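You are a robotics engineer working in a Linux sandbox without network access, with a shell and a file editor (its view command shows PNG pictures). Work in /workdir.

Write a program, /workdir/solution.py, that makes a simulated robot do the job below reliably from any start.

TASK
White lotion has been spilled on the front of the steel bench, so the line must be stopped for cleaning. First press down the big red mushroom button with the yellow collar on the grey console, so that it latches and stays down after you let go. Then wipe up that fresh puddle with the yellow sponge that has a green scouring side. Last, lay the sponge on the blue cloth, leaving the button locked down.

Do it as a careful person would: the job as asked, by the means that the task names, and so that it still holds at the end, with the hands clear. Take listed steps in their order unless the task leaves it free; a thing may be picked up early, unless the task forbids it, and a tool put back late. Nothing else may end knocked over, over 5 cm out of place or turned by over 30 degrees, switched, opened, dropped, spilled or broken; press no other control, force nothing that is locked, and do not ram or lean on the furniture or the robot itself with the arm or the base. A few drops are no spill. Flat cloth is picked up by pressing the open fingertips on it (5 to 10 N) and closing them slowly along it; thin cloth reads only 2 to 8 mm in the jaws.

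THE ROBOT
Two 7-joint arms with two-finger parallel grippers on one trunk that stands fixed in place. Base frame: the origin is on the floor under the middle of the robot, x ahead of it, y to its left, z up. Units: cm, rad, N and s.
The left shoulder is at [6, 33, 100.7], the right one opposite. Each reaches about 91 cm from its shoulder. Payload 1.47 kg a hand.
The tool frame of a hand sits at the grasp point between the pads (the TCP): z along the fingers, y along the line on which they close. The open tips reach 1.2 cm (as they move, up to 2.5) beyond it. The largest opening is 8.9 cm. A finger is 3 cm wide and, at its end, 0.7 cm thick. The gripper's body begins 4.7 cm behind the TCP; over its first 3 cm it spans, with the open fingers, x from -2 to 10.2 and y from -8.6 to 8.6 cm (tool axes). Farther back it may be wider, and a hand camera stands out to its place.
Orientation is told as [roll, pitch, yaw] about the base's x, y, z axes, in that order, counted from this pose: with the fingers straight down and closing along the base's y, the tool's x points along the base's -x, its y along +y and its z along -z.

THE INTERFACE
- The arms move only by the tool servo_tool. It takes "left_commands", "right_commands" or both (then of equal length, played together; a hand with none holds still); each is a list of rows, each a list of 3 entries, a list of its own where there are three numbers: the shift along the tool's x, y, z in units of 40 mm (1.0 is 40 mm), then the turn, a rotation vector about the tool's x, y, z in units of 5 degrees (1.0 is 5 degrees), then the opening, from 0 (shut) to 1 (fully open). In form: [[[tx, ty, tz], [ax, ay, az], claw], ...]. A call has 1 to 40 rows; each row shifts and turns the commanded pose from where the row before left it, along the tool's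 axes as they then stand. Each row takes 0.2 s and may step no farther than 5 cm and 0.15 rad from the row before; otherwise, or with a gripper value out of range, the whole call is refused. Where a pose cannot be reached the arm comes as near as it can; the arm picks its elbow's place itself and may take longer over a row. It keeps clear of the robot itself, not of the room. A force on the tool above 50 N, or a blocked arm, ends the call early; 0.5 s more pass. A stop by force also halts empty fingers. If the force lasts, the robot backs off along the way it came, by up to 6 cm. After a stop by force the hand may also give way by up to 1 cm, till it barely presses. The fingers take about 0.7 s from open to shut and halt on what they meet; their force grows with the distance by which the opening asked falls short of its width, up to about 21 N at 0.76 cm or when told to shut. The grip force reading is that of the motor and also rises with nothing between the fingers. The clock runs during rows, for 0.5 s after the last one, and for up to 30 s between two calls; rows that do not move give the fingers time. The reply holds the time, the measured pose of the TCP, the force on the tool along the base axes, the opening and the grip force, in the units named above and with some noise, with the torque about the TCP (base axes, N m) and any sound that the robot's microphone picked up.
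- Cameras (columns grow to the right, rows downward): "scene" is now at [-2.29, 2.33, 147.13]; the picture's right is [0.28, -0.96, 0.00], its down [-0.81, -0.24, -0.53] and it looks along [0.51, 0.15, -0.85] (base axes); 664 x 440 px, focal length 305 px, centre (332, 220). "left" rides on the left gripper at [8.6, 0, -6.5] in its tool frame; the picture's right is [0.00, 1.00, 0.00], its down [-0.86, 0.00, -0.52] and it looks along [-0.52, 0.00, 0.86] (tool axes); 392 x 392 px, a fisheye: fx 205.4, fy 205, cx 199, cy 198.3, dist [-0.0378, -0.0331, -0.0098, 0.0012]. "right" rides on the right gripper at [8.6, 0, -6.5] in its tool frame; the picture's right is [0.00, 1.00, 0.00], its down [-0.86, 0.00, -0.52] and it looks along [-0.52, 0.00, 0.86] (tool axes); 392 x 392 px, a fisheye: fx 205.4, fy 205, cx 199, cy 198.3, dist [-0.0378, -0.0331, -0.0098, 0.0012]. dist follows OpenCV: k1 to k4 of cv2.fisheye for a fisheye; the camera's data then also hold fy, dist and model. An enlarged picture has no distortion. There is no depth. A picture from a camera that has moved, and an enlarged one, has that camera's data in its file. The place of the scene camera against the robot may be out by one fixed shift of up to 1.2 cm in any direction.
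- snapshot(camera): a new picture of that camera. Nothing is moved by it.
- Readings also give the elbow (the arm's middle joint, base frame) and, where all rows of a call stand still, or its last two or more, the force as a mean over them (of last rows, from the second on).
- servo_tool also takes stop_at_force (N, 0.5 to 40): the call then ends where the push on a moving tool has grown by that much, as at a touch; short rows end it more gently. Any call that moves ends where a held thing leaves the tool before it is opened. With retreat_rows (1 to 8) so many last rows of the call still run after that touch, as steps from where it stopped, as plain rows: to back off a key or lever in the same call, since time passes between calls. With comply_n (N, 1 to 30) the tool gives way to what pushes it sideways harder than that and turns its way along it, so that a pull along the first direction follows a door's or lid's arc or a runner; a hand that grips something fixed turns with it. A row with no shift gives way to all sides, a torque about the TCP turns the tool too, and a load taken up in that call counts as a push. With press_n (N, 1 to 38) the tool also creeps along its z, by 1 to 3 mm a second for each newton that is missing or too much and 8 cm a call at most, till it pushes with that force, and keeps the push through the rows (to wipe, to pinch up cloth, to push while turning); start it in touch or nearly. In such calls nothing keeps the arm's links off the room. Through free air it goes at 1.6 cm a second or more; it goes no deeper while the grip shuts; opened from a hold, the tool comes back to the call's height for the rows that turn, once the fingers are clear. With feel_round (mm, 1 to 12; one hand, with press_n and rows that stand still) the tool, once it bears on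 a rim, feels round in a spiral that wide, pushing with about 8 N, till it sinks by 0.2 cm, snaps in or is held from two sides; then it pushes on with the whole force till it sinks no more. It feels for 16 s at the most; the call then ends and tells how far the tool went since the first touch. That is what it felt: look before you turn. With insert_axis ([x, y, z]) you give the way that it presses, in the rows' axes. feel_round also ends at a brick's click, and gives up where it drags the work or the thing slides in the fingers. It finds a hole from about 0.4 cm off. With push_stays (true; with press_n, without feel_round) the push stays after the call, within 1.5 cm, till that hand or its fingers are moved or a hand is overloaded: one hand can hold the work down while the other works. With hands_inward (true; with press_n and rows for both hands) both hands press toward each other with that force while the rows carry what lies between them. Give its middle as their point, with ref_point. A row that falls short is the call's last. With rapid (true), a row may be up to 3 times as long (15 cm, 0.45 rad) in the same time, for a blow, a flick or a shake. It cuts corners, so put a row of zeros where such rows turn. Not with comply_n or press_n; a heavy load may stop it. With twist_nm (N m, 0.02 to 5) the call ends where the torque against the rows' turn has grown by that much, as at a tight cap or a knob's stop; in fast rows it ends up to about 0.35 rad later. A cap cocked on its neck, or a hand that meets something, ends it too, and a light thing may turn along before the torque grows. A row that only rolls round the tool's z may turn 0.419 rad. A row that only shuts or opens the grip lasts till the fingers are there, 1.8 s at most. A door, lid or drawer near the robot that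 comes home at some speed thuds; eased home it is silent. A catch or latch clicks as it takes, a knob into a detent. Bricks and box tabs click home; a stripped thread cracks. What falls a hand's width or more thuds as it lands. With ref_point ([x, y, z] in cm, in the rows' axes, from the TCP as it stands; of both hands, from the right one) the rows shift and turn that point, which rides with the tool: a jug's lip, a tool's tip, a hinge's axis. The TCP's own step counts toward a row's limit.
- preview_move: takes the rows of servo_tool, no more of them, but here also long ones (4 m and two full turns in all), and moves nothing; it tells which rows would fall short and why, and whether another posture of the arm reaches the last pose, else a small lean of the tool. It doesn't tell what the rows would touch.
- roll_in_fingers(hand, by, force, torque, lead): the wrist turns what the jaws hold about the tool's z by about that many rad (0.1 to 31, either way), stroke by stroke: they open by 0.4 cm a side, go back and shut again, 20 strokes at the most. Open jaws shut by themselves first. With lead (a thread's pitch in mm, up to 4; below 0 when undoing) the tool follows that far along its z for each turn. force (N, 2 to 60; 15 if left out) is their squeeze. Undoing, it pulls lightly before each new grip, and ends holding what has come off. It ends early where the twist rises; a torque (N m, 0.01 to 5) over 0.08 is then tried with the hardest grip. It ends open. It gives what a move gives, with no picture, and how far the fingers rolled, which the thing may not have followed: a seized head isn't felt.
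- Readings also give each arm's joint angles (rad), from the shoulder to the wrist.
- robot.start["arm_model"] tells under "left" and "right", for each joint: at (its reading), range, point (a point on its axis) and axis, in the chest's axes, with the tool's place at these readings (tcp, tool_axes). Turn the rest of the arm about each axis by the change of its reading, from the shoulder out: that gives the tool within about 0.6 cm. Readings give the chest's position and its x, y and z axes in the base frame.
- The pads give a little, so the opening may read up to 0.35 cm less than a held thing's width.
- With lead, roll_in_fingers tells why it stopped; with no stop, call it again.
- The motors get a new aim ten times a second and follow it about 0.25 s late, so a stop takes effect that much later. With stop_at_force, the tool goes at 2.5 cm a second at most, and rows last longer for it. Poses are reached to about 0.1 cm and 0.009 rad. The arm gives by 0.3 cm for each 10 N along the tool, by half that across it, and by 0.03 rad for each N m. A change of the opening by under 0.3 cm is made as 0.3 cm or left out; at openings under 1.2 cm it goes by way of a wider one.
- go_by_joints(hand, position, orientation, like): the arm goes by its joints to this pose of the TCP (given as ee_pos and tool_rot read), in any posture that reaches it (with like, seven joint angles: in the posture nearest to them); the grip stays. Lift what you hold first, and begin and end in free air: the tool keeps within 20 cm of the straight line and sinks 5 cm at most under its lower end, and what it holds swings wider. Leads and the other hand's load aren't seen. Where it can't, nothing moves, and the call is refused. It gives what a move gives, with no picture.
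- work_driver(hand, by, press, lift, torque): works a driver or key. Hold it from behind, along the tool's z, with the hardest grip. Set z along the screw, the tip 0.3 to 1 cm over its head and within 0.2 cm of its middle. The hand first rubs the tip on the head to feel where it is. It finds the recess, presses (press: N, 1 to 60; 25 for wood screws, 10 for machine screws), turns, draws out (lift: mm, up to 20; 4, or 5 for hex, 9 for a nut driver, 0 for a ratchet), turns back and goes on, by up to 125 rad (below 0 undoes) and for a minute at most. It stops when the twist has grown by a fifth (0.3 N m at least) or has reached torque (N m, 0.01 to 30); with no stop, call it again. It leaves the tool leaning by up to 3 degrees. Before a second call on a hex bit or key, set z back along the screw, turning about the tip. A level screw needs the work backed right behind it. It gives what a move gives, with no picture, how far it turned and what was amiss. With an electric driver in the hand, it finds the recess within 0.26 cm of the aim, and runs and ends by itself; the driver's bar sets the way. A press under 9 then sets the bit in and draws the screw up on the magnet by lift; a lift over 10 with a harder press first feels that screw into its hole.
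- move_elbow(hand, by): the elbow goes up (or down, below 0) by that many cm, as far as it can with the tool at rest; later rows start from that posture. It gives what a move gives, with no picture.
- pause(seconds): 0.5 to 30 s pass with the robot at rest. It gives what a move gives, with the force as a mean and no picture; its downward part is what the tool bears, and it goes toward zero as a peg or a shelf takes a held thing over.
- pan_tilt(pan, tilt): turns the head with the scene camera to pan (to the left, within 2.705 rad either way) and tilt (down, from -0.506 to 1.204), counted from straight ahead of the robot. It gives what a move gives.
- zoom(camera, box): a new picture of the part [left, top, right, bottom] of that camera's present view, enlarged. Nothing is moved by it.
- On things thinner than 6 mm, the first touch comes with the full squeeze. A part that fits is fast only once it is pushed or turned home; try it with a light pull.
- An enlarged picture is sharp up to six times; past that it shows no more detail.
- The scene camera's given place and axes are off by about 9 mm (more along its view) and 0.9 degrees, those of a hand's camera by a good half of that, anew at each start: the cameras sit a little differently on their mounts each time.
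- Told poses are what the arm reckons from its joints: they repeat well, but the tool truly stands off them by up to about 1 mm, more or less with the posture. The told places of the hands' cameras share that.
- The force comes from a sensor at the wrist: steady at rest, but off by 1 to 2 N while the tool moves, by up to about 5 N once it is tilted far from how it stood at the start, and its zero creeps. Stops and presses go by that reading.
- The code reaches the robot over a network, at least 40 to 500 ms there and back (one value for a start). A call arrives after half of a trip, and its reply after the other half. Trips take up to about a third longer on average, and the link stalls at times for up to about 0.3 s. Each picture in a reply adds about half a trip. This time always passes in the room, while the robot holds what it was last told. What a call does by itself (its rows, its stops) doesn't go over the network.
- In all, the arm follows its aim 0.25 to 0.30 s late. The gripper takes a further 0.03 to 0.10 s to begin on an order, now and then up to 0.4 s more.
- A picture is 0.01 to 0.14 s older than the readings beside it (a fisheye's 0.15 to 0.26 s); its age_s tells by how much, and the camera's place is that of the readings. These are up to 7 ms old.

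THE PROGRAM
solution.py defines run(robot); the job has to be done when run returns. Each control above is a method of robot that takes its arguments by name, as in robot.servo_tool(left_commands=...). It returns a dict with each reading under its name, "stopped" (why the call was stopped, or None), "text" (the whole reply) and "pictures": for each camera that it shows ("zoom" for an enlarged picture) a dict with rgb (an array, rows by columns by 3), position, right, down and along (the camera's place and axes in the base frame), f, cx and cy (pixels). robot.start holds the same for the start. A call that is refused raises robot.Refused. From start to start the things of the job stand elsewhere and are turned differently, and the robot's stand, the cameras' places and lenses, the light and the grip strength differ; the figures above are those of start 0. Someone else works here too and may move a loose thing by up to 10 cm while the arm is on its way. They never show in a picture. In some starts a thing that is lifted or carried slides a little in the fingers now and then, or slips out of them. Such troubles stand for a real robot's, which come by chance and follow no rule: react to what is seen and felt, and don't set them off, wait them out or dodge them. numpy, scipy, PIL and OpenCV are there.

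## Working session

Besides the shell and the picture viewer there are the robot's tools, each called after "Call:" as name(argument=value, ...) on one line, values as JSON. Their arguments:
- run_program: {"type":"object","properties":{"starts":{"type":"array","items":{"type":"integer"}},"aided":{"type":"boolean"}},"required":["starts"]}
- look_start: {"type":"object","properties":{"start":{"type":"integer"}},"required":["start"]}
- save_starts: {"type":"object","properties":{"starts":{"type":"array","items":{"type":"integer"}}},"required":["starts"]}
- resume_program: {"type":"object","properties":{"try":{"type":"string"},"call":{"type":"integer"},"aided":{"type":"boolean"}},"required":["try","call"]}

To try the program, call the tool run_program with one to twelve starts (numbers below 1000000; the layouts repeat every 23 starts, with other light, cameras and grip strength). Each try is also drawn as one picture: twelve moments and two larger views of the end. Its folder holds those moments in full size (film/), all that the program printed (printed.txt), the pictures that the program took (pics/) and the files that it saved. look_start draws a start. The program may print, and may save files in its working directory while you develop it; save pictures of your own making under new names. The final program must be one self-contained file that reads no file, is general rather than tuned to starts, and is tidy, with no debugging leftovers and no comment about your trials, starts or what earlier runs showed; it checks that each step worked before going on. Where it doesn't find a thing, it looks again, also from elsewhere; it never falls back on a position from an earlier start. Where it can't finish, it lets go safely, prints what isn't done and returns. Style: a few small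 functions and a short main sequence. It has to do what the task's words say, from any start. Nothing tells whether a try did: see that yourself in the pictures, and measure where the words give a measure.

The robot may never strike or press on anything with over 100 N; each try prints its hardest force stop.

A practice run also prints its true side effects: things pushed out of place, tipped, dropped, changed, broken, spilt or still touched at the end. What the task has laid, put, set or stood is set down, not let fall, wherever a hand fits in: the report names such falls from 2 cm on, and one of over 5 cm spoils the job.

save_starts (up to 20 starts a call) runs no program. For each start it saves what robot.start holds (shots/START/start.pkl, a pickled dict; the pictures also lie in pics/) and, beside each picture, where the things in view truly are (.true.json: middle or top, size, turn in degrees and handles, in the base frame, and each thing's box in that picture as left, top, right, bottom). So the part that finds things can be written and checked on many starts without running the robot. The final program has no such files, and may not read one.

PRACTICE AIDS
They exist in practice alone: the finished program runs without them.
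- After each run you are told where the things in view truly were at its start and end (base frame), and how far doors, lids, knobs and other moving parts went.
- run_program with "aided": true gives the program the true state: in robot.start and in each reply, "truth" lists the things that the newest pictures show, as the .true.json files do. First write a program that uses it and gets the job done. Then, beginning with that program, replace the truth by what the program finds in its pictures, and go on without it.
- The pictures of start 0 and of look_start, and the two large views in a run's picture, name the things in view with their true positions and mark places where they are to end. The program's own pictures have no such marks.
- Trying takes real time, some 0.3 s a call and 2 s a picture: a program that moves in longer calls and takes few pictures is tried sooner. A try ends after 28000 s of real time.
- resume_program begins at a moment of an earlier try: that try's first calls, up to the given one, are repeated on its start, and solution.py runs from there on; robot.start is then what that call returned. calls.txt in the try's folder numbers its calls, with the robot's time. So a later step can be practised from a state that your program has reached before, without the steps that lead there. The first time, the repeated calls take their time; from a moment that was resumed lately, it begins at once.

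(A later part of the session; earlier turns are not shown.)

View /workdir/dev/a.png

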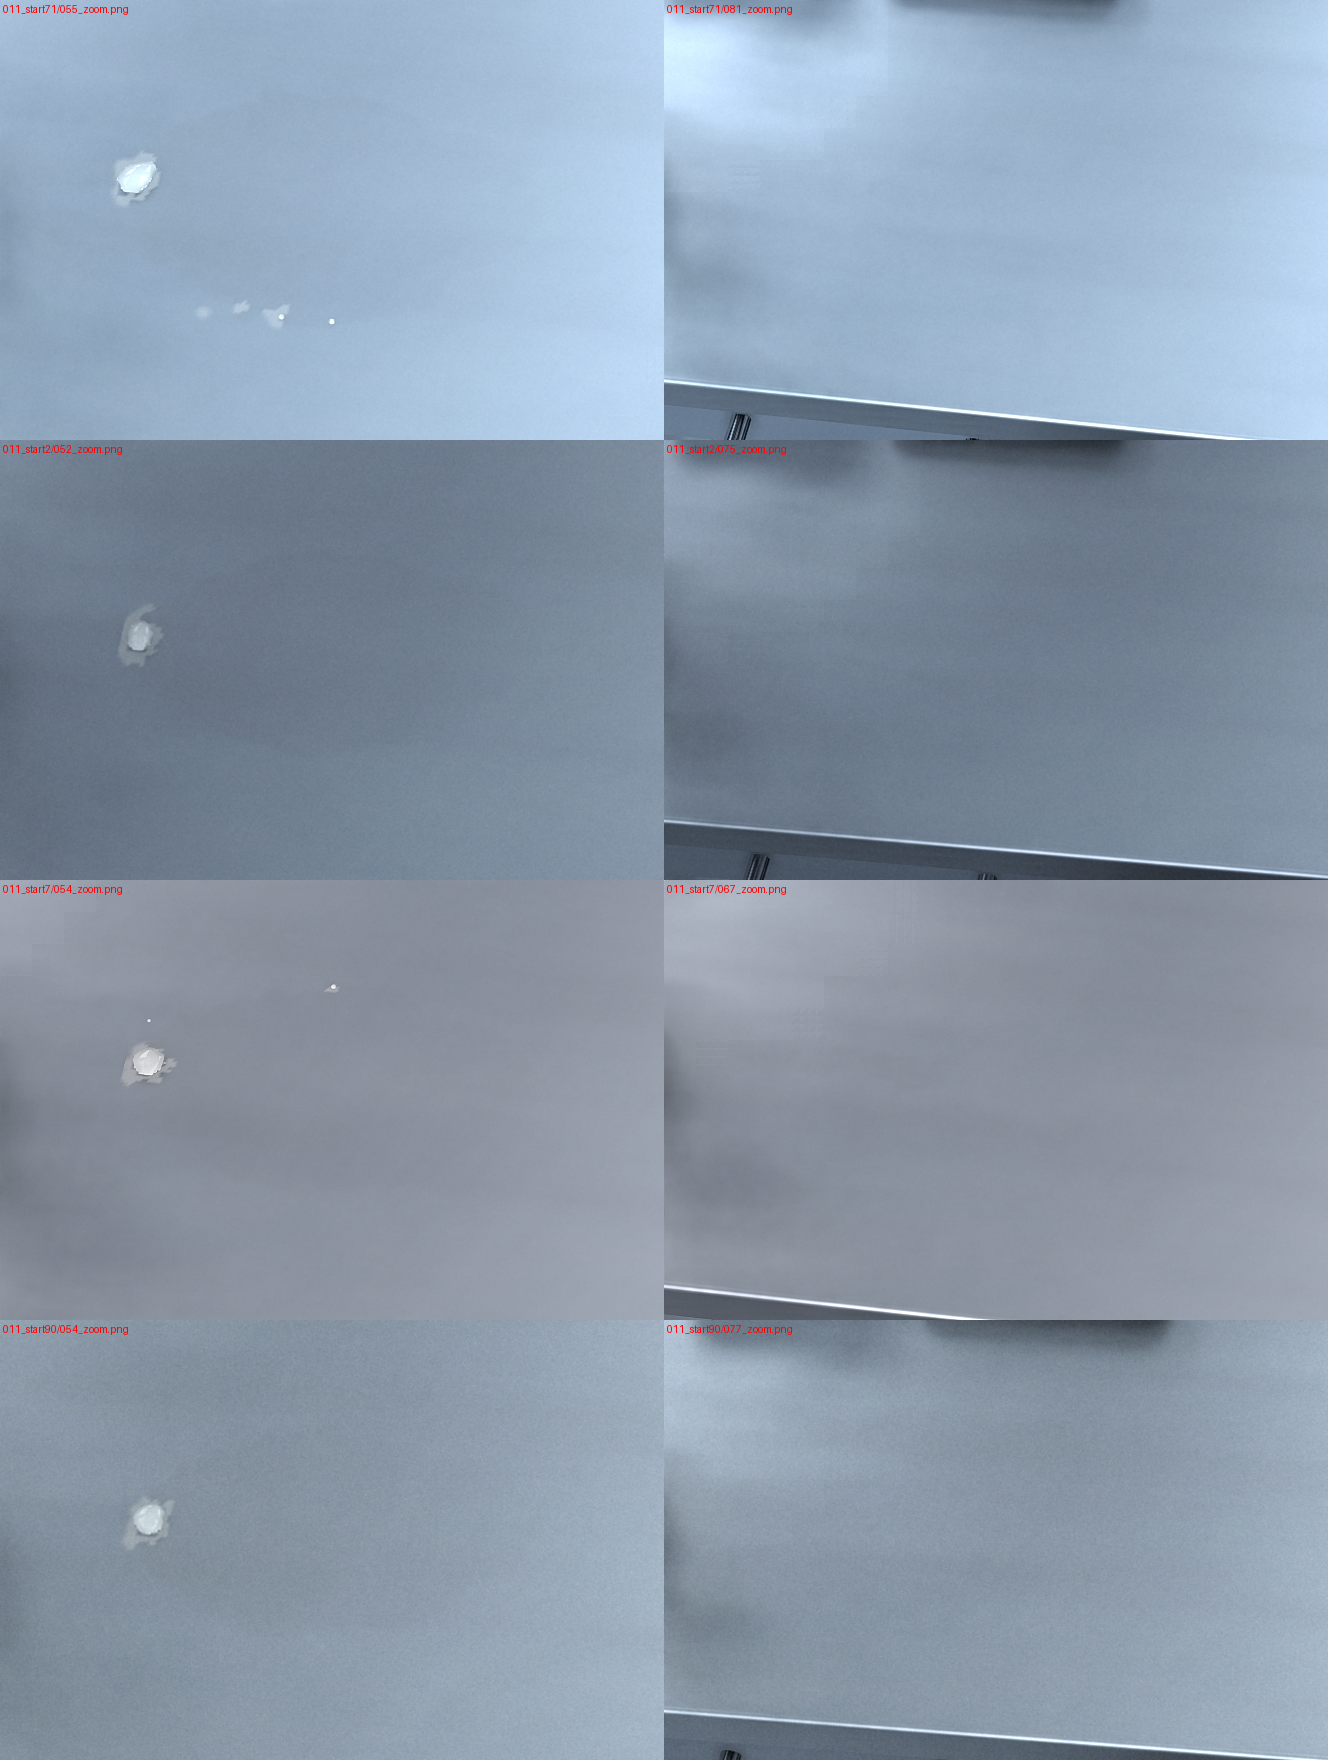

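Call:
run_program(starts=[100,101,102,103,104,105,106,107,108,109,110,111])

```text
start 100: the program ran to its end; ended at 153 s after 69 calls; force stops 0; side effects: none; picture: runs/012_start100/film.png
truly, at the start (base frame, cm): emergency stop button middle [66.5, -27.5, 93.6], slid to 0.0 (shut 0.0, open 0.8); sponge middle [38.3, 23.3, 86.4]; wiping cloth middle [36.3, -13.2, 84.9], its own corners [[25.6, -3.5, 85.1], [26.4, -23.2, 84.9], [46.3, -22.5, 84.9], [45.5, -2.8, 85.0]], 100% lying open; check scale tare button middle [52.9, 16.7, 86.7], slid to -0.0 (shut 0.0, open 0.2); outfeed start button middle [55.5, -7.0, 91.6], slid to -0.0 (shut 0.0, open 0.3); check scale middle [61.5, 22.2, 85.7], turned -90.0 degrees; packing drawer middle [40.2, 27.0, 73.8], slid to 0.0 (shut 0.0, open 34.0); outfeed stop button middle [55.5, -13.0, 91.6], slid to -0.0 (shut 0.0, open 0.3); capper button middle [64.0, -6.5, 91.6], slid to -0.0 (shut 0.0, open 0.3); jar puck middle [58.0, 40.2, 89.2], turned -87.0 degrees; pusher button middle [55.5, -36.0, 91.6], slid to -0.0 (shut 0.0, open 0.3); counter reset button middle [64.0, -12.5, 91.6], slid to -0.0 (shut 0.0, open 0.3); gripper lift switch middle [55.5, -20.5, 92.0], turned to 0.0 degrees (shut 0.0, open 90.0)
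truly, at the end (base frame, cm): emergency stop button middle [66.5, -27.5, 92.8], slid to 0.8 (shut 0.0, open 0.8); sponge middle [36.4, -13.1, 86.5]; wiping cloth middle [36.3, -13.2, 84.9], its own corners [[25.6, -3.5, 85.0], [26.4, -23.2, 84.9], [46.3, -22.5, 84.9], [45.4, -2.8, 85.0]], 100% lying open; check scale tare button middle [52.9, 16.7, 86.7], slid to -0.0 (shut 0.0, open 0.2); pusher button middle [55.5, -36.0, 91.6], slid to -0.0 (shut 0.0, open 0.3); outfeed start button middle [55.5, -7.0, 91.6], slid to -0.0 (shut 0.0, open 0.3); check scale middle [61.5, 22.2, 85.7], turned -90.0 degrees; gripper jaw switch middle [55.5, -28.5, 92.0], turned to 0.0 degrees (shut 0.0, open 90.0); packing drawer middle [40.2, 27.0, 73.8], slid to 0.0 (shut 0.0, open 34.0); outfeed stop button middle [55.5, -13.0, 91.6], slid to -0.0 (shut 0.0, open 0.3); jar puck middle [58.0, 40.2, 89.2], turned -87.0 degrees; capper button middle [64.0, -6.5, 91.6], slid to -0.0 (shut 0.0, open 0.3); main switch middle [66.5, -35.5, 92.0], turned to 90.0 degrees (shut 0.0, open 90.0); counter reset button middle [64.0, -12.5, 91.6], slid to -0.0 (shut 0.0, open 0.3)
truly, parts that move: emergency stop button slides from 0 (shut) to 8 (open) mm: 0 at the start, 0 to 8 on the way, 8 at the end; check scale tare button slides from 0 (shut) to 2 (open) mm: -0 at the start, -0 to -0 on the way, -0 at the end; outfeed start button slides from 0 (shut) to 3 (open) mm: -0 at the start, -0 to -0 on the way, -0 at the end; packing drawer slides from 0 (shut) to 340 (open) mm: 0 at the start, 0 to 0 on the way, 0 at the end; outfeed stop button slides from 0 (shut) to 3 (open) mm: -0 at the start, -0 to -0 on the way, -0 at the end; capper button slides from 0 (shut) to 3 (open) mm: -0 at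 the start, -0 to -0 on the way, -0 at the end; pusher button slides from 0 (shut) to 3 (open) mm: -0 at the start, -0 to -0 on the way, -0 at the end; counter reset button slides from 0 (shut) to 3 (open) mm: -0 at the start, -0 to -0 on the way, -0 at the end
Done: the button is latched, the puddle is wiped up and the sponge lies on the cloth.

start 101: the program ran to its end; ended at 102 s after 56 calls; force stops 0; side effects: sponge was laid on the spill, not wiped over it; picture: runs/012_start101/film.png
truly, at the start (base frame, cm): emergency stop button middle [71.5, -27.5, 93.6], slid to 0.0 (shut 0.0, open 0.8); sponge middle [42.0, 37.2, 86.4]; wiping cloth middle [41.3, -13.2, 84.9], its own corners [[30.6, -3.5, 85.1], [31.4, -23.2, 84.9], [51.3, -22.5, 84.9], [50.5, -2.8, 85.0]], 100% lying open; outfeed start button middle [60.5, -7.0, 91.6], slid to -0.0 (shut 0.0, open 0.3); jar puck middle [66.1, 27.5, 89.2], turned -87.0 degrees; packing drawer middle [45.2, 27.0, 73.8], slid to 0.0 (shut 0.0, open 34.0); outfeed stop button middle [60.5, -13.0, 91.6], slid to -0.0 (shut 0.0, open 0.3); check scale middle [69.5, 9.5, 85.7], turned -90.0 degrees; pusher button middle [60.5, -36.0, 91.6], slid to -0.0 (shut 0.0, open 0.3); capper button middle [69.0, -6.5, 91.6], slid to -0.0 (shut 0.0, open 0.3); jar cap middle [62.6, 42.5, 88.6], turned -50.0 degrees
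truly, at the end (base frame, cm): emergency stop button middle [71.5, -27.5, 92.8], slid to 0.8 (shut 0.0, open 0.8); sponge middle [42.0, 37.2, 86.4]; wiping cloth middle [41.3, -13.2, 84.9], its own corners [[30.6, -3.5, 85.1], [31.4, -23.2, 84.9], [51.3, -22.5, 84.9], [50.5, -2.8, 85.0]], 100% lying open; jar cap middle [62.6, 42.5, 88.6], turned -50.0 degrees; filled cream jar middle [62.6, 42.5, 86.8], turned -50.0 degrees; jar cap middle [63.6, 51.0, 88.6], turned -90.0 degrees; packing drawer middle [45.2, 27.0, 73.8], slid to 0.0 (shut 0.0, open 34.0); jar puck middle [66.1, 27.5, 89.2], turned -87.0 degrees; filled cream jar middle [63.6, 51.0, 86.8], turned -90.0 degrees; open cream jar middle [64.1, 62.5, 86.8], turned -15.0 degrees; pusher button middle [60.5, -36.0, 91.6], slid to -0.0 (shut 0.0, open 0.3); check scale tare button middle [60.9, 4.0, 86.7], slid to -0.0 (shut 0.0, open 0.2); inner plug middle [79.5, 35.7, 85.5], turned -90.0 degrees; inner plug middle [79.5, 42.2, 85.5], turned -90.0 degrees; inner plug middle [79.5, 29.3, 85.5], turned -90.0 degrees; check scale middle [69.5, 9.5, 85.7], turned -90.0 degrees
truly, parts that move: emergency stop button slides from 0 (shut) to 8 (open) mm: 0 at the start, 0 to 8 on the way, 8 at the end; outfeed start button slides from 0 (shut) to 3 (open) mm: -0 at the start, -0 to -0 on the way, -0 at the end; packing drawer slides from 0 (shut) to 340 (open) mm: 0 at the start, 0 to 0 on the way, 0 at the end; outfeed stop button slides from 0 (shut) to 3 (open) mm: -0 at the start, -0 to -0 on the way, -0 at the end; pusher button slides from 0 (shut) to 3 (open) mm: -0 at the start, -0 to -0 on the way, -0 at the end; capper button slides from 0 (shut) to 3 (open) mm: -0 at the start, -0 to -0 on the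 way, -0 at the end; gripper jaw switch turns from 0 (shut) to 90 (open) degrees: 0 at the start, 0 to 0 on the way, 0 at the end; gripper lift switch turns from 0 (shut) to 90 (open) degrees: 0 at the start, 0 to 0 on the way, 0 at the end
Not done: wipe up the puddle, lay the sponge on the cloth (the sponge can't be gripped).

start 102: the program ran to its end; ended at 151 s after 60 calls; force stops 0; side effects: none; picture: runs/012_start102/film.png
truly, at the start (base frame, cm): emergency stop button middle [66.5, -32.5, 93.6], slid to 0.0 (shut 0.0, open 0.8); sponge middle [36.0, 25.7, 86.4]; wiping cloth middle [36.3, -18.2, 84.9], its own corners [[25.6, -8.5, 85.1], [26.4, -28.2, 84.9], [46.3, -27.5, 84.9], [45.5, -7.8, 85.0]], 100% lying open; outfeed start button middle [55.5, -12.0, 91.6], slid to -0.0 (shut 0.0, open 0.3); outfeed stop button middle [55.5, -18.0, 91.6], slid to -0.0 (shut 0.0, open 0.3); check scale middle [61.5, 18.7, 85.7], turned -90.0 degrees; capper button middle [64.0, -11.5, 91.6], slid to -0.0 (shut 0.0, open 0.3); press lever middle [80.5, 2.2, 115.0], turned to -0.0 degrees (shut 0.0, open 90.0); pusher button middle [55.5, -41.0, 91.6], slid to -0.0 (shut 0.0, open 0.3); counter reset button middle [64.0, -17.5, 91.6], slid to -0.0 (shut 0.0, open 0.3); press ram middle [81.0, 6.0, 103.3], slid to -0.0 (shut 0.0, open 5.6)
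truly, at the end (base frame, cm): emergency stop button middle [66.5, -32.5, 92.8], slid to 0.8 (shut 0.0, open 0.8); sponge middle [37.2, -18.0, 86.5]; wiping cloth middle [36.3, -18.2, 84.9], its own corners [[25.6, -8.5, 85.1], [26.4, -28.2, 84.9], [46.3, -27.5, 84.9], [45.5, -7.8, 85.0]], 100% lying open; check scale tare button middle [52.9, 13.2, 86.7], slid to -0.0 (shut 0.0, open 0.2); pusher button middle [55.5, -41.0, 91.6], slid to -0.0 (shut 0.0, open 0.3); gripper jaw switch middle [55.5, -33.5, 92.0], turned to 0.0 degrees (shut 0.0, open 90.0); check scale middle [61.5, 18.7, 85.7], turned -90.0 degrees; jar puck middle [58.0, 36.7, 89.2], turned -87.0 degrees; packing drawer middle [40.2, 22.0, 73.8], slid to 0.0 (shut 0.0, open 34.0); main switch middle [66.5, -40.5, 92.0], turned to 90.0 degrees (shut 0.0, open 90.0); outfeed start button middle [55.5, -12.0, 91.6], slid to -0.0 (shut 0.0, open 0.3); gripper lift switch middle [55.5, -25.5, 92.0], turned to 0.0 degrees (shut 0.0, open 90.0); outfeed stop button middle [55.5, -18.0, 91.6], slid to -0.0 (shut 0.0, open 0.3); capper button middle [64.0, -11.5, 91.6], slid to -0.0 (shut 0.0, open 0.3)
truly, parts that move: emergency stop button slides from 0 (shut) to 8 (open) mm: 0 at the start, 0 to 8 on the way, 8 at the end; outfeed start button slides from 0 (shut) to 3 (open) mm: -0 at the start, -0 to -0 on the way, -0 at the end; outfeed stop button slides from 0 (shut) to 3 (open) mm: -0 at the start, -0 to -0 on the way, -0 at the end; capper button slides from 0 (shut) to 3 (open) mm: -0 at the start, -0 to -0 on the way, -0 at the end; press lever turns from 0 (shut) to 90 (open) degrees: -0 at the start, -0 to -0 on the way, -0 at the end; pusher button slides from 0 (shut) to 3 (open) mm: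 -0 at the start, -0 to -0 on the way, -0 at the end; counter reset button slides from 0 (shut) to 3 (open) mm: -0 at the start, -0 to -0 on the way, -0 at the end; press ram slides from 0 (shut) to 56 (open) mm: -0 at the start, -0 to -0 on the way, -0 at the end
Done: the button is latched, the puddle is wiped up and the sponge lies on the cloth.

start 103: the program ran to its end; ended at 131 s after 59 calls; force stops 0; side effects: none; picture: runs/012_start103/film.png
truly, at the start (base frame, cm): emergency stop button middle [66.5, -22.5, 93.6], slid to 0.0 (shut 0.0, open 0.8); sponge middle [41.1, 34.7, 86.4]; wiping cloth middle [36.3, -8.2, 84.9], its own corners [[25.6, 1.5, 85.1], [26.4, -18.2, 84.9], [46.3, -17.5, 84.9], [45.5, 2.2, 85.0]], 100% lying open; check scale tare button middle [52.9, 18.4, 86.7], slid to -0.0 (shut 0.0, open 0.2); outfeed start button middle [55.5, -2.0, 91.6], slid to -0.0 (shut 0.0, open 0.3); check scale middle [61.5, 23.9, 85.7], turned -90.0 degrees; outfeed stop button middle [55.5, -8.0, 91.6], slid to -0.0 (shut 0.0, open 0.3); capper button middle [64.0, -1.5, 91.6], slid to -0.0 (shut 0.0, open 0.3); pusher button middle [55.5, -31.0, 91.6], slid to -0.0 (shut 0.0, open 0.3); jar puck middle [58.0, 41.9, 89.2], turned -87.0 degrees; packing drawer middle [40.2, 32.0, 73.8], slid to 0.0 (shut 0.0, open 34.0); counter reset button middle [64.0, -7.5, 91.6], slid to -0.0 (shut 0.0, open 0.3); gripper lift switch middle [55.5, -15.5, 92.0], turned to 0.0 degrees (shut 0.0, open 90.0)
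truly, at the end (base frame, cm): emergency stop button middle [66.5, -22.5, 92.8], slid to 0.8 (shut 0.0, open 0.8); sponge middle [36.6, -8.4, 86.5]; wiping cloth middle [36.3, -8.2, 84.9], its own corners [[25.6, 1.4, 85.0], [26.4, -18.2, 84.9], [46.3, -17.5, 84.9], [45.5, 2.2, 85.0]], 100% lying open; check scale tare button middle [52.9, 18.4, 86.7], slid to -0.0 (shut 0.0, open 0.2); outfeed start button middle [55.5, -2.0, 91.6], slid to -0.0 (shut 0.0, open 0.3); outfeed stop button middle [55.5, -8.0, 91.6], slid to -0.0 (shut 0.0, open 0.3); check scale middle [61.5, 23.9, 85.7], turned -90.0 degrees; pusher button middle [55.5, -31.0, 91.6], slid to -0.0 (shut 0.0, open 0.3); capper button middle [64.0, -1.5, 91.6], slid to -0.0 (shut 0.0, open 0.3); packing drawer middle [40.2, 32.0, 73.8], slid to 0.0 (shut 0.0, open 34.0); jar puck middle [58.0, 41.9, 89.2], turned -87.0 degrees; counter reset button middle [64.0, -7.5, 91.6], slid to -0.0 (shut 0.0, open 0.3); gripper lift switch middle [55.5, -15.5, 92.0], turned to 0.0 degrees (shut 0.0, open 90.0); gripper jaw switch middle [55.5, -23.5, 92.0], turned to 0.0 degrees (shut 0.0, open 90.0); main switch middle [66.5, -30.5, 92.0], turned to 90.0 degrees (shut 0.0, open 90.0); press lever middle [80.5, 12.2, 115.0], turned to -0.0 degrees (shut 0.0, open 90.0)
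truly, parts that move: emergency stop button slides from 0 (shut) to 8 (open) mm: 0 at the start, 0 to 8 on the way, 8 at the end; check scale tare button slides from 0 (shut) to 2 (open) mm: -0 at the start, -0 to -0 on the way, -0 at the end; outfeed start button slides from 0 (shut) to 3 (open) mm: -0 at the start, -0 to -0 on the way, -0 at the end; outfeed stop button slides from 0 (shut) to 3 (open) mm: -0 at the start, -0 to -0 on the way, -0 at the end; capper button slides from 0 (shut) to 3 (open) mm: -0 at the start, -0 to -0 on the way, -0 at the end; pusher button slides from 0 (shut) to 3 (open) mm: -0 at the start, -0 to -0 on the way, -0 at the end; packing drawer slides from 0 (shut) to 340 (open) mm: 0 at the start, 0 to 0 on the way, 0 at the end; counter reset button slides from 0 (shut) to 3 (open) mm: -0 at the start, -0 to -0 on the way, -0 at the end
Done: the button is latched, the puddle is wiped up and the sponge lies on the cloth.

start 104: the program ran to its end; ended at 165 s after 69 calls; force stops 0; side effects: none; picture: runs/012_start104/film.png
truly, at the start (base frame, cm): emergency stop button middle [71.5, -27.5, 93.6], slid to 0.0 (shut 0.0, open 0.8); sponge middle [33.1, 35.6, 86.4]; wiping cloth middle [41.3, -13.2, 84.9], its own corners [[30.6, -3.5, 85.1], [31.4, -23.2, 84.9], [51.3, -22.5, 84.9], [50.5, -2.8, 85.0]], 100% lying open; jar puck middle [63.0, 31.6, 89.2], turned -87.0 degrees; packing drawer middle [45.2, 27.0, 73.8], slid to 0.0 (shut 0.0, open 34.0); check scale middle [66.5, 13.6, 85.7], turned -90.0 degrees; outfeed start button middle [60.5, -7.0, 91.6], slid to -0.0 (shut 0.0, open 0.3); pusher button middle [60.5, -36.0, 91.6], slid to -0.0 (shut 0.0, open 0.3); jar cap middle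 [59.5, 46.6, 88.6], turned -50.0 degrees
truly, at the end (base frame, cm): emergency stop button middle [71.5, -27.5, 92.8], slid to 0.8 (shut 0.0, open 0.8); sponge middle [41.6, -14.5, 86.5]; wiping cloth middle [41.3, -13.3, 84.9], its own corners [[30.7, -3.6, 85.1], [31.5, -23.3, 84.9], [51.3, -22.6, 84.9], [50.5, -2.9, 85.0]], 100% lying open; check scale tare button middle [57.9, 8.1, 86.7], slid to -0.0 (shut 0.0, open 0.2); pusher button middle [60.5, -36.0, 91.6], slid to -0.0 (shut 0.0, open 0.3); outfeed start button middle [60.5, -7.0, 91.6], slid to -0.0 (shut 0.0, open 0.3); jar puck middle [63.0, 31.6, 89.2], turned -87.0 degrees; check scale middle [66.5, 13.6, 85.7], turned -90.0 degrees; packing drawer middle [45.2, 27.0, 73.8], slid to 0.0 (shut 0.0, open 34.0); gripper jaw switch middle [60.5, -28.5, 92.0], turned to 0.0 degrees (shut 0.0, open 90.0); outfeed stop button middle [60.5, -13.0, 91.6], slid to -0.0 (shut 0.0, open 0.3); capper button middle [69.0, -6.5, 91.6], slid to -0.0 (shut 0.0, open 0.3); jar cap middle [59.5, 46.6, 88.6], turned -50.0 degrees
truly, parts that move: emergency stop button slides from 0 (shut) to 8 (open) mm: 0 at the start, 0 to 8 on the way, 8 at the end; packing drawer slides from 0 (shut) to 340 (open) mm: 0 at the start, 0 to 0 on the way, 0 at the end; outfeed start button slides from 0 (shut) to 3 (open) mm: -0 at the start, -0 to -0 on the way, -0 at the end; pusher button slides from 0 (shut) to 3 (open) mm: -0 at the start, -0 to -0 on the way, -0 at the end; gripper jaw switch turns from 0 (shut) to 90 (open) degrees: 0 at the start, 0 to 0 on the way, 0 at the end; gripper lift switch turns from 0 (shut) to 90 (open) degrees: 0 at the start, 0 to 0 on the way, 0 at the end; main switch turns from 0 (shut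) to 90 (open) degrees: 90 at the start, 90 to 90 on the way, 90 at the end; outfeed speed dial turns from 0 (shut) to 120 (open) degrees: 60 at the start, 60 to 60 on the way, 60 at the end
Done: the button is latched, the puddle is wiped up and the sponge lies on the cloth.

start 105: the program ran to its end; ended at 260 s after 98 calls; force stops 0; side effects: none; picture: runs/012_start105/film.png
truly, at the start (base frame, cm): emergency stop button middle [71.5, -27.5, 93.6], slid to 0.0 (shut 0.0, open 0.8); sponge middle [34.7, 38.7, 86.4]; wiping cloth middle [41.3, -13.2, 84.9], its own corners [[30.6, -3.5, 85.1], [31.4, -23.2, 84.9], [51.3, -22.5, 84.9], [50.5, -2.8, 85.0]], 100% lying open; pusher button middle [60.5, -36.0, 91.6], slid to -0.0 (shut 0.0, open 0.3); main switch middle [71.5, -35.5, 92.0], turned to 90.0 degrees (shut 0.0, open 90.0); gripper jaw switch middle [60.5, -28.5, 92.0], turned to 0.0 degrees (shut 0.0, open 90.0)
truly, at the end (base frame, cm): emergency stop button middle [71.5, -27.5, 92.8], slid to 0.8 (shut 0.0, open 0.8); sponge middle [42.3, -14.6, 86.5]; wiping cloth middle [41.3, -13.2, 84.9], its own corners [[30.7, -3.6, 85.1], [31.5, -23.2, 84.9], [51.3, -22.5, 84.9], [50.5, -2.8, 85.0]], 100% lying open; check scale tare button middle [57.9, 13.0, 86.7], slid to -0.0 (shut 0.0, open 0.2); pusher button middle [60.5, -36.0, 91.6], slid to -0.0 (shut 0.0, open 0.3); outfeed start button middle [60.5, -7.0, 91.6], slid to -0.0 (shut 0.0, open 0.3); check scale middle [66.5, 18.5, 85.7], turned -90.0 degrees; packing drawer middle [45.2, 27.0, 73.8], slid to 0.0 (shut 0.0, open 34.0); jar puck middle [63.0, 36.5, 89.2], turned -87.0 degrees; gripper jaw switch middle [60.5, -28.5, 92.0], turned to 0.0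 degrees (shut 0.0, open 90.0); outfeed stop button middle [60.5, -13.0, 91.6], slid to -0.0 (shut 0.0, open 0.3); capper button middle [69.0, -6.5, 91.6], slid to -0.0 (shut 0.0, open 0.3)
truly, parts that move: emergency stop button slides from 0 (shut) to 8 (open) mm: 0 at the start, 0 to 8 on the way, 8 at the end; pusher button slides from 0 (shut) to 3 (open) mm: -0 at the start, -0 to -0 on the way, -0 at the end; main switch turns from 0 (shut) to 90 (open) degrees: 90 at the start, 90 to 90 on the way, 90 at the end; gripper jaw switch turns from 0 (shut) to 90 (open) degrees: 0 at the start, 0 to 0 on the way, 0 at the end; outfeed speed dial turns from 0 (shut) to 120 (open) degrees: 60 at the start, 60 to 60 on the way, 60 at the end; gripper lift switch turns from 0 (shut) to 90 (open) degrees: 0 at the start, 0 to 0 on the way, 0 at the end; counter reset button slides from 0 (shut) to 3 (open) mm: -0 at the start, -0 to -0 on the way, -0 at the end; outfeed stop button slides from 0 (shut) to 3 (open) mm: -0 at the start, -0 to -0 on the way, -0 at the end
Done: the button is latched, the puddle is wiped up and the sponge lies on the cloth.

start 106: the program ran to its end; ended at 166 s after 78 calls; force stops 0; side effects: none; picture: runs/012_start106/film.png
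truly, at the start (base frame, cm): emergency stop button middle [66.5, -27.5, 93.6], slid to 0.0 (shut 0.0, open 0.8); sponge middle [43.0, 33.9, 86.4]; wiping cloth middle [36.3, -13.2, 84.9], its own corners [[25.6, -3.5, 85.1], [26.4, -23.2, 84.9], [46.3, -22.5, 84.9], [45.5, -2.8, 85.0]], 100% lying open; check scale tare button middle [52.9, 15.5, 86.7], slid to -0.0 (shut 0.0, open 0.2); check scale middle [61.5, 21.0, 85.7], turned -90.0 degrees; jar puck middle [58.0, 39.0, 89.2], turned -87.0 degrees; pusher button middle [55.5, -36.0, 91.6], slid to -0.0 (shut 0.0, open 0.3); outfeed start button middle [55.5, -7.0, 91.6], slid to -0.0 (shut 0.0, open 0.3); packing drawer middle [40.2, 27.0, 73.8], slid to 0.0 (shut 0.0, open 34.0); gripper jaw switch middle [55.5, -28.5, 92.0], turned to 0.0 degrees (shut 0.0, open 90.0); press lever middle [80.5, 7.2, 115.0], turned to -0.0 degrees (shut 0.0, open 90.0); capper button middle [64.0, -6.5, 91.6], slid to -0.0 (shut 0.0, open 0.3); press ram middle [81.0, 11.0, 103.3], slid to -0.0 (shut 0.0, open 5.6); jar cap middle [54.5, 54.0, 88.6], turned -50.0 degrees; main switch middle [66.5, -35.5, 92.0], turned to 90.0 degrees (shut 0.0, open 90.0); outfeed stop button middle [55.5, -13.0, 91.6], slid to -0.0 (shut 0.0, open 0.3)
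truly, at the end (base frame, cm): emergency stop button middle [66.5, -27.5, 92.8], slid to 0.8 (shut 0.0, open 0.8); sponge middle [36.6, -13.7, 86.5]; wiping cloth middle [36.3, -13.3, 84.9], its own corners [[25.7, -3.6, 85.1], [26.5, -23.3, 84.9], [46.3, -22.6, 84.9], [45.5, -2.9, 85.0]], 100% lying open; check scale tare button middle [52.9, 15.5, 86.7], slid to -0.0 (shut 0.0, open 0.2); pusher button middle [55.5, -36.0, 91.6], slid to -0.0 (shut 0.0, open 0.3); outfeed start button middle [55.5, -7.0, 91.6], slid to -0.0 (shut 0.0, open 0.3); check scale middle [61.5, 21.0, 85.7], turned -90.0 degrees; gripper jaw switch middle [55.5, -28.5, 92.0], turned to 0.0 degrees (shut 0.0, open 90.0); packing drawer middle [40.2, 27.0, 73.8], slid to 0.0 (shut 0.0, open 34.0); jar puck middle [58.0, 39.0, 89.2], turned -87.0 degrees; outfeed stop button middle [55.5, -13.0, 91.6], slid to -0.0 (shut 0.0, open 0.3); capper button middle [64.0, -6.5, 91.6], slid to -0.0 (shut 0.0, open 0.3); main switch middle [66.5, -35.5, 92.0], turned to 90.0 degrees (shut 0.0, open 90.0); counter reset button middle [64.0, -12.5, 91.6], slid to -0.0 (shut 0.0, open 0.3)
truly, parts that move: emergency stop button slides from 0 (shut) to 8 (open) mm: 0 at the start, 0 to 8 on the way, 8 at the end; check scale tare button slides from 0 (shut) to 2 (open) mm: -0 at the start, -0 to -0 on the way, -0 at the end; pusher button slides from 0 (shut) to 3 (open) mm: -0 at the start, -0 to -0 on the way, -0 at the end; outfeed start button slides from 0 (shut) to 3 (open) mm: -0 at the start, -0 to -0 on the way, -0 at the end; packing drawer slides from 0 (shut) to 340 (open) mm: 0 at the start, 0 to 0 on the way, 0 at the end; gripper jaw switch turns from 0 (shut) to 90 (open) degrees: 0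 at the start, 0 to 0 on the way, 0 at the end; press lever turns from 0 (shut) to 90 (open) degrees: -0 at the start, -0 to -0 on the way, -0 at the end; capper button slides from 0 (shut) to 3 (open) mm: -0 at the start, -0 to -0 on the way, -0 at the end
Done: the button is latched, the puddle is wiped up and the sponge lies on the cloth.

start 107: the program ran to its end; ended at 185 s after 77 calls; force stops 0; side effects: none; picture: runs/012_start107/film.png
truly, at the start (base frame, cm): emergency stop button middle [66.5, -27.5, 93.6], slid to 0.0 (shut 0.0, open 0.8); sponge middle [42.1, 38.7, 86.4]; wiping cloth middle [36.3, -13.2, 84.9], its own corners [[25.6, -3.5, 85.1], [26.4, -23.2, 84.9], [46.3, -22.5, 84.9], [45.5, -2.8, 85.0]], 100% lying open; check scale tare button middle [52.9, 10.5, 86.7], slid to -0.0 (shut 0.0, open 0.2); pusher button middle [55.5, -36.0, 91.6], slid to -0.0 (shut 0.0, open 0.3); jar puck middle [58.0, 34.0, 89.2], turned -87.0 degrees; check scale middle [61.5, 16.0, 85.7], turned -90.0 degrees; main switch middle [66.5, -35.5, 92.0], turned to 90.0 degrees (shut 0.0, open 90.0); outfeed start button middle [55.5, -7.0, 91.6], slid to -0.0 (shut 0.0, open 0.3); packing drawer middle [40.2, 27.0, 73.8], slid to 0.0 (shut 0.0, open 34.0); gripper jaw switch middle [55.5, -28.5, 92.0], turned to 0.0 degrees (shut 0.0, open 90.0); jar cap middle [54.5, 49.0, 88.6], turned -50.0 degrees
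truly, at the end (base frame, cm): emergency stop button middle [66.5, -27.5, 92.8], slid to 0.8 (shut 0.0, open 0.8); sponge middle [36.3, -13.6, 86.5]; wiping cloth middle [36.3, -13.2, 84.9], its own corners [[25.7, -3.6, 85.1], [26.4, -23.2, 84.9], [46.3, -22.6, 84.9], [45.5, -2.9, 85.0]], 100% lying open; check scale tare button middle [52.9, 10.5, 86.7], slid to -0.0 (shut 0.0, open 0.2); pusher button middle [55.5, -36.0, 91.6], slid to -0.0 (shut 0.0, open 0.3); outfeed start button middle [55.5, -7.0, 91.6], slid to -0.0 (shut 0.0, open 0.3); check scale middle [61.5, 16.0, 85.7], turned -90.0 degrees; jar puck middle [58.0, 34.0, 89.2], turned -87.0 degrees; gripper jaw switch middle [55.5, -28.5, 92.0], turned to 0.0 degrees (shut 0.0, open 90.0); packing drawer middle [40.2, 27.0, 73.8], slid to 0.0 (shut 0.0, open 34.0); outfeed stop button middle [55.5, -13.0, 91.6], slid to -0.0 (shut 0.0, open 0.3); capper button middle [64.0, -6.5, 91.6], slid to -0.0 (shut 0.0, open 0.3); main switch middle [66.5, -35.5, 92.0], turned to 90.0 degrees (shut 0.0, open 90.0); jar cap middle [54.5, 49.0, 88.6], turned -50.0 degrees; counter reset button middle [64.0, -12.5, 91.6], slid to -0.0 (shut 0.0, open 0.3)
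truly, parts that move: emergency stop button slides from 0 (shut) to 8 (open) mm: 0 at the start, 0 to 8 on the way, 8 at the end; check scale tare button slides from 0 (shut) to 2 (open) mm: -0 at the start, -0 to -0 on the way, -0 at the end; pusher button slides from 0 (shut) to 3 (open) mm: -0 at the start, -0 to -0 on the way, -0 at the end; main switch turns from 0 (shut) to 90 (open) degrees: 90 at the start, 90 to 90 on the way, 90 at the end; outfeed start button slides from 0 (shut) to 3 (open) mm: -0 at the start, -0 to -0 on the way, -0 at the end; packing drawer slides from 0 (shut) to 340 (open) mm: 0 at the start, 0 to 0 on the way, 0 at the end; gripper jaw switch turns from 0 (shut) to 90 (open) degrees: 0 at the start, 0 to 0 on the way, 0 at the end; gripper lift switch turns from 0 (shut) to 90 (open) degrees: 0 at the start, 0 to 0 on the way, 0 at the end
Done: the button is latched, the puddle is wiped up and the sponge lies on the cloth.

start 108: the program ran to its end; ended at 150 s after 69 calls; force stops 0; side effects: none; picture: runs/012_start108/film.png
truly, at the start (base frame, cm): emergency stop button middle [66.5, -22.5, 93.6], slid to 0.0 (shut 0.0, open 0.8); sponge middle [37.5, 31.7, 86.4]; wiping cloth middle [36.3, -8.2, 84.9], its own corners [[25.6, 1.5, 85.1], [26.4, -18.2, 84.9], [46.3, -17.5, 84.9], [45.5, 2.2, 85.0]], 100% lying open; pusher button middle [55.5, -31.0, 91.6], slid to -0.0 (shut 0.0, open 0.3); check scale tare button middle [52.9, 12.8, 86.7], slid to -0.0 (shut 0.0, open 0.2); outfeed start button middle [55.5, -2.0, 91.6], slid to -0.0 (shut 0.0, open 0.3); check scale middle [61.5, 18.3, 85.7], turned -90.0 degrees; gripper jaw switch middle [55.5, -23.5, 92.0], turned to 0.0 degrees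 (shut 0.0, open 90.0); jar puck middle [58.0, 36.3, 89.2], turned -87.0 degrees; main switch middle [66.5, -30.5, 92.0], turned to 90.0 degrees (shut 0.0, open 90.0); outfeed stop button middle [55.5, -8.0, 91.6], slid to -0.0 (shut 0.0, open 0.3); capper button middle [64.0, -1.5, 91.6], slid to -0.0 (shut 0.0, open 0.3)
truly, at the end (base frame, cm): emergency stop button middle [66.5, -22.5, 92.8], slid to 0.8 (shut 0.0, open 0.8); sponge middle [36.4, -9.0, 86.5]; wiping cloth middle [36.3, -8.2, 84.9], its own corners [[25.6, 1.4, 85.1], [26.4, -18.3, 84.9], [46.3, -17.6, 84.9], [45.4, 2.2, 85.0]], 100% lying open; check scale tare button middle [52.9, 12.8, 86.7], slid to -0.0 (shut 0.0, open 0.2); outfeed start button middle [55.5, -2.0, 91.6], slid to -0.0 (shut 0.0, open 0.3); check scale middle [61.5, 18.3, 85.7], turned -90.0 degrees; outfeed stop button middle [55.5, -8.0, 91.6], slid to -0.0 (shut 0.0, open 0.3); pusher button middle [55.5, -31.0, 91.6], slid to -0.0 (shut 0.0, open 0.3); jar puck middle [58.0, 36.3, 89.2], turned -87.0 degrees; capper button middle [64.0, -1.5, 91.6], slid to -0.0 (shut 0.0, open 0.3); packing drawer middle [40.2, 32.0, 73.8], slid to 0.0 (shut 0.0, open 34.0); counter reset button middle [64.0, -7.5, 91.6], slid to -0.0 (shut 0.0, open 0.3); gripper lift switch middle [55.5, -15.5, 92.0], turned to 0.0 degrees (shut 0.0, open 90.0); gripper jaw switch middle [55.5, -23.5, 92.0], turned to 0.0 degrees (shut 0.0, open 90.0); main switch middle [66.5, -30.5, 92.0], turned to 90.0 degrees (shut 0.0, open 90.0); press lever middle [80.5, 12.2, 115.0], turned to -0.0 degrees (shut 0.0, open 90.0)
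truly, parts that move: emergency stop button slides from 0 (shut) to 8 (open) mm: 0 at the start, 0 to 8 on the way, 8 at the end; pusher button slides from 0 (shut) to 3 (open) mm: -0 at the start, -0 to -0 on the way, -0 at the end; check scale tare button slides from 0 (shut) to 2 (open) mm: -0 at the start, -0 to -0 on the way, -0 at the end; outfeed start button slides from 0 (shut) to 3 (open) mm: -0 at the start, -0 to -0 on the way, -0 at the end; gripper jaw switch turns from 0 (shut) to 90 (open) degrees: 0 at the start, 0 to 0 on the way, 0 at the end; main switch turns from 0 (shut) to 90 (open) degrees: 90 at the start, 90 to 90 on the way, 90 at the end; outfeed stop button slides from 0 (shut) to 3 (open) mm: -0 at the start, -0 to -0 on the way, -0 at the end; capper button slides from 0 (shut) to 3 (open) mm: -0 at the start, -0 to -0 on the way, -0 at the end
Done: the button is latched, the puddle is wiped up and the sponge lies on the cloth.

start 109: the program ran to its end; ended at 190 s after 69 calls; force stops 0; side effects: none; picture: runs/012_start109/film.png
truly, at the start (base frame, cm): emergency stop button middle [66.5, -27.5, 93.6], slid to 0.0 (shut 0.0, open 0.8); sponge middle [30.5, 26.2, 86.4]; wiping cloth middle [36.3, -13.2, 84.9], its own corners [[25.6, -3.5, 85.1], [26.4, -23.2, 84.9], [46.3, -22.5, 84.9], [45.5, -2.8, 85.0]], 100% lying open; outfeed start button middle [55.5, -7.0, 91.6], slid to -0.0 (shut 0.0, open 0.3); check scale middle [61.5, 14.3, 85.7], turned -90.0 degrees; outfeed stop button middle [55.5, -13.0, 91.6], slid to -0.0 (shut 0.0, open 0.3); jar puck middle [58.0, 32.3, 89.2], turned -87.0 degrees; capper button middle [64.0, -6.5, 91.6], slid to -0.0 (shut 0.0, open 0.3); pusher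 button middle [55.5, -36.0, 91.6], slid to -0.0 (shut 0.0, open 0.3); press lever middle [80.5, 7.2, 115.0], turned to -0.0 degrees (shut 0.0, open 90.0)
truly, at the end (base frame, cm): emergency stop button middle [66.5, -27.5, 92.8], slid to 0.8 (shut 0.0, open 0.8); sponge middle [36.8, -13.7, 86.5]; wiping cloth middle [36.3, -13.2, 84.9], its own corners [[25.6, -3.5, 85.0], [26.4, -23.2, 84.9], [46.3, -22.5, 84.9], [45.5, -2.8, 85.0]], 100% lying open; check scale tare button middle [52.9, 8.8, 86.7], slid to -0.0 (shut 0.0, open 0.2); pusher button middle [55.5, -36.0, 91.6], slid to -0.0 (shut 0.0, open 0.3); outfeed start button middle [55.5, -7.0, 91.6], slid to -0.0 (shut 0.0, open 0.3); check scale middle [61.5, 14.3, 85.7], turned -90.0 degrees; jar puck middle [58.0, 32.3, 89.2], turned -87.0 degrees; gripper jaw switch middle [55.5, -28.5, 92.0], turned to 0.0 degrees (shut 0.0, open 90.0); packing drawer middle [40.2, 27.0, 73.8], slid to 0.0 (shut 0.0, open 34.0); outfeed stop button middle [55.5, -13.0, 91.6], slid to -0.0 (shut 0.0, open 0.3); capper button middle [64.0, -6.5, 91.6], slid to -0.0 (shut 0.0, open 0.3); main switch middle [66.5, -35.5, 92.0], turned to 90.0 degrees (shut 0.0, open 90.0); jar cap middle [54.5, 47.3, 88.6], turned -50.0 degrees; filled cream jar middle [54.5, 47.3, 86.8], turned -50.0 degrees; counter reset button middle [64.0, -12.5, 91.6], slid to -0.0 (shut 0.0, open 0.3)
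truly, parts that move: emergency stop button slides from 0 (shut) to 8 (open) mm: 0 at the start, 0 to 8 on the way, 8 at the end; outfeed start button slides from 0 (shut) to 3 (open) mm: -0 at the start, -0 to -0 on the way, -0 at the end; outfeed stop button slides from 0 (shut) to 3 (open) mm: -0 at the start, -0 to -0 on the way, -0 at the end; capper button slides from 0 (shut) to 3 (open) mm: -0 at the start, -0 to -0 on the way, -0 at the end; pusher button slides from 0 (shut) to 3 (open) mm: -0 at the start, -0 to -0 on the way, -0 at the end; press lever turns from 0 (shut) to 90 (open) degrees: -0 at the start, -0 to -0 on the way, -0 at the end; gripper jaw switch turns from 0 (shut) to 90 (open) degrees: 0 at the start, 0 to 0 on the way, 0 at the end; main switch turns from 0 (shut) to 90 (open) degrees: 90 at the start, 90 to 90 on the way, 90 at the end
Done: the button is latched, the puddle is wiped up and the sponge lies on the cloth.

start 110: the program ran to its end; ended at 143 s after 60 calls; force stops 0; side effects: none; picture: runs/012_start110/film.png
truly, at the start (base frame, cm): emergency stop button middle [71.5, -32.5, 93.6], slid to 0.0 (shut 0.0, open 0.8); sponge middle [46.2, 30.4, 86.4]; wiping cloth middle [41.3, -18.2, 84.9], its own corners [[30.6, -8.5, 85.1], [31.4, -28.2, 84.9], [51.3, -27.5, 84.9], [50.5, -7.8, 85.0]], 100% lying open; packing drawer middle [45.2, 22.0, 73.8], slid to 0.0 (shut 0.0, open 34.0); check scale middle [66.5, 18.3, 85.7], turned -90.0 degrees; jar puck middle [63.0, 36.3, 89.2], turned -87.0 degrees; outfeed start button middle [60.5, -12.0, 91.6], slid to -0.0 (shut 0.0, open 0.3); pusher button middle [60.5, -41.0, 91.6], slid to -0.0 (shut 0.0, open 0.3)
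truly, at the end (base frame, cm): emergency stop button middle [71.5, -32.5, 92.8], slid to 0.8 (shut 0.0, open 0.8); sponge middle [40.8, -18.7, 86.5]; wiping cloth middle [41.3, -18.2, 84.9], its own corners [[30.6, -8.6, 85.0], [31.5, -28.3, 84.9], [51.3, -27.6, 84.9], [50.5, -7.8, 85.0]], 100% lying open; check scale tare button middle [57.9, 12.8, 86.7], slid to -0.0 (shut 0.0, open 0.2); pusher button middle [60.5, -41.0, 91.6], slid to -0.0 (shut 0.0, open 0.3); gripper jaw switch middle [60.5, -33.5, 92.0], turned to 0.0 degrees (shut 0.0, open 90.0); packing drawer middle [45.2, 22.0, 73.8], slid to 0.0 (shut 0.0, open 34.0); check scale middle [66.5, 18.3, 85.7], turned -90.0 degrees; jar puck middle [63.0, 36.3, 89.2], turned -87.0 degrees; outfeed start button middle [60.5, -12.0, 91.6], slid to -0.0 (shut 0.0, open 0.3); main switch middle [71.5, -40.5, 92.0], turned to 90.0 degrees (shut 0.0, open 90.0); gripper lift switch middle [60.5, -25.5, 92.0], turned to 0.0 degrees (shut 0.0, open 90.0)
truly, parts that move: emergency stop button slides from 0 (shut) to 8 (open) mm: 0 at the start, 0 to 8 on the way, 8 at the end; packing drawer slides from 0 (shut) to 340 (open) mm: 0 at the start, 0 to 0 on the way, 0 at the end; outfeed start button slides from 0 (shut) to 3 (open) mm: -0 at the start, -0 to -0 on the way, -0 at the end; pusher button slides from 0 (shut) to 3 (open) mm: -0 at the start, -0 to -0 on the way, -0 at the end; gripper jaw switch turns from 0 (shut) to 90 (open) degrees: 0 at the start, 0 to 0 on the way, 0 at the end; main switch turns from 0 (shut) to 90 (open) degrees: 90 at the start, 90 to 90 on the way, 90 at the end; gripper lift switch turns from 0 (shut) to 90 (open) degrees: 0 at the start, 0 to 0 on the way, 0 at the end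; check scale tare button slides from 0 (shut) to 2 (open) mm: -0 at the start, -0 to -0 on the way, -0 at the end
Done: the button is latched, the puddle is wiped up and the sponge lies on the cloth.

start 111: the program ran to its end; ended at 182 s after 79 calls; force stops 0; side effects: none; picture: runs/012_start111/film.png
truly, at the start (base frame, cm): emergency stop button middle [71.5, -22.5, 93.6], slid to 0.0 (shut 0.0, open 0.8); sponge middle [34.3, 37.7, 86.4]; wiping cloth middle [41.3, -8.2, 84.9], its own corners [[30.6, 1.5, 85.1], [31.4, -18.2, 84.9], [51.3, -17.5, 84.9], [50.5, 2.2, 85.0]], 100% lying open; pusher button middle [60.5, -31.0, 91.6], slid to -0.0 (shut 0.0, open 0.3); check scale tare button middle [57.9, 16.1, 86.7], slid to -0.0 (shut 0.0, open 0.2)
truly, at the end (base frame, cm): emergency stop button middle [71.5, -22.5, 92.8], slid to 0.8 (shut 0.0, open 0.8); sponge middle [42.0, -8.5, 86.5]; wiping cloth middle [41.3, -8.2, 84.9], its own corners [[30.6, 1.5, 85.0], [31.5, -18.2, 84.9], [51.3, -17.5, 84.9], [50.5, 2.2, 85.0]], 100% lying open; check scale tare button middle [57.9, 16.1, 86.7], slid to -0.0 (shut 0.0, open 0.2); outfeed start button middle [60.5, -2.0, 91.6], slid to -0.0 (shut 0.0, open 0.3); outfeed stop button middle [60.5, -8.0, 91.6], slid to -0.0 (shut 0.0, open 0.3); pusher button middle [60.5, -31.0, 91.6], slid to -0.0 (shut 0.0, open 0.3); check scale middle [66.5, 21.6, 85.7], turned -90.0 degrees; packing drawer middle [45.2, 32.0, 73.8], slid to 0.0 (shut 0.0, open 34.0); capper button middle [69.0, -1.5, 91.6], slid to -0.0 (shut 0.0, open 0.3); jar puck middle [63.0, 39.6, 89.2], turned -87.0 degrees; gripper lift switch middle [60.5, -15.5, 92.0], turned to 0.0 degrees (shut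 0.0, open 90.0)
truly, parts that move: emergency stop button slides from 0 (shut) to 8 (open) mm: 0 at the start, 0 to 8 on the way, 8 at the end; pusher button slides from 0 (shut) to 3 (open) mm: -0 at the start, -0 to -0 on the way, -0 at the end; check scale tare button slides from 0 (shut) to 2 (open) mm: -0 at the start, -0 to -0 on the way, -0 at the end; gripper jaw switch turns from 0 (shut) to 90 (open) degrees: 0 at the start, 0 to 0 on the way, 0 at the end; gripper lift switch turns from 0 (shut) to 90 (open) degrees: 0 at the start, 0 to 0 on the way, 0 at the end; outfeed speed dial turns from 0 (shut) to 120 (open) degrees: 60 at the start, 60 to 60 on the way, 60 at the end; main switch turns from 0 (shut) to 90 (open) degrees: 90 at the start, 90 to 90 on the way, 90 at the end; outfeed stop button slides from 0 (shut) to 3 (open) mm: -0 at the start, -0 to -0 on the way, -0 at the end
Done: the button is latched, the puddle is wiped up and the sponge lies on the cloth.
```

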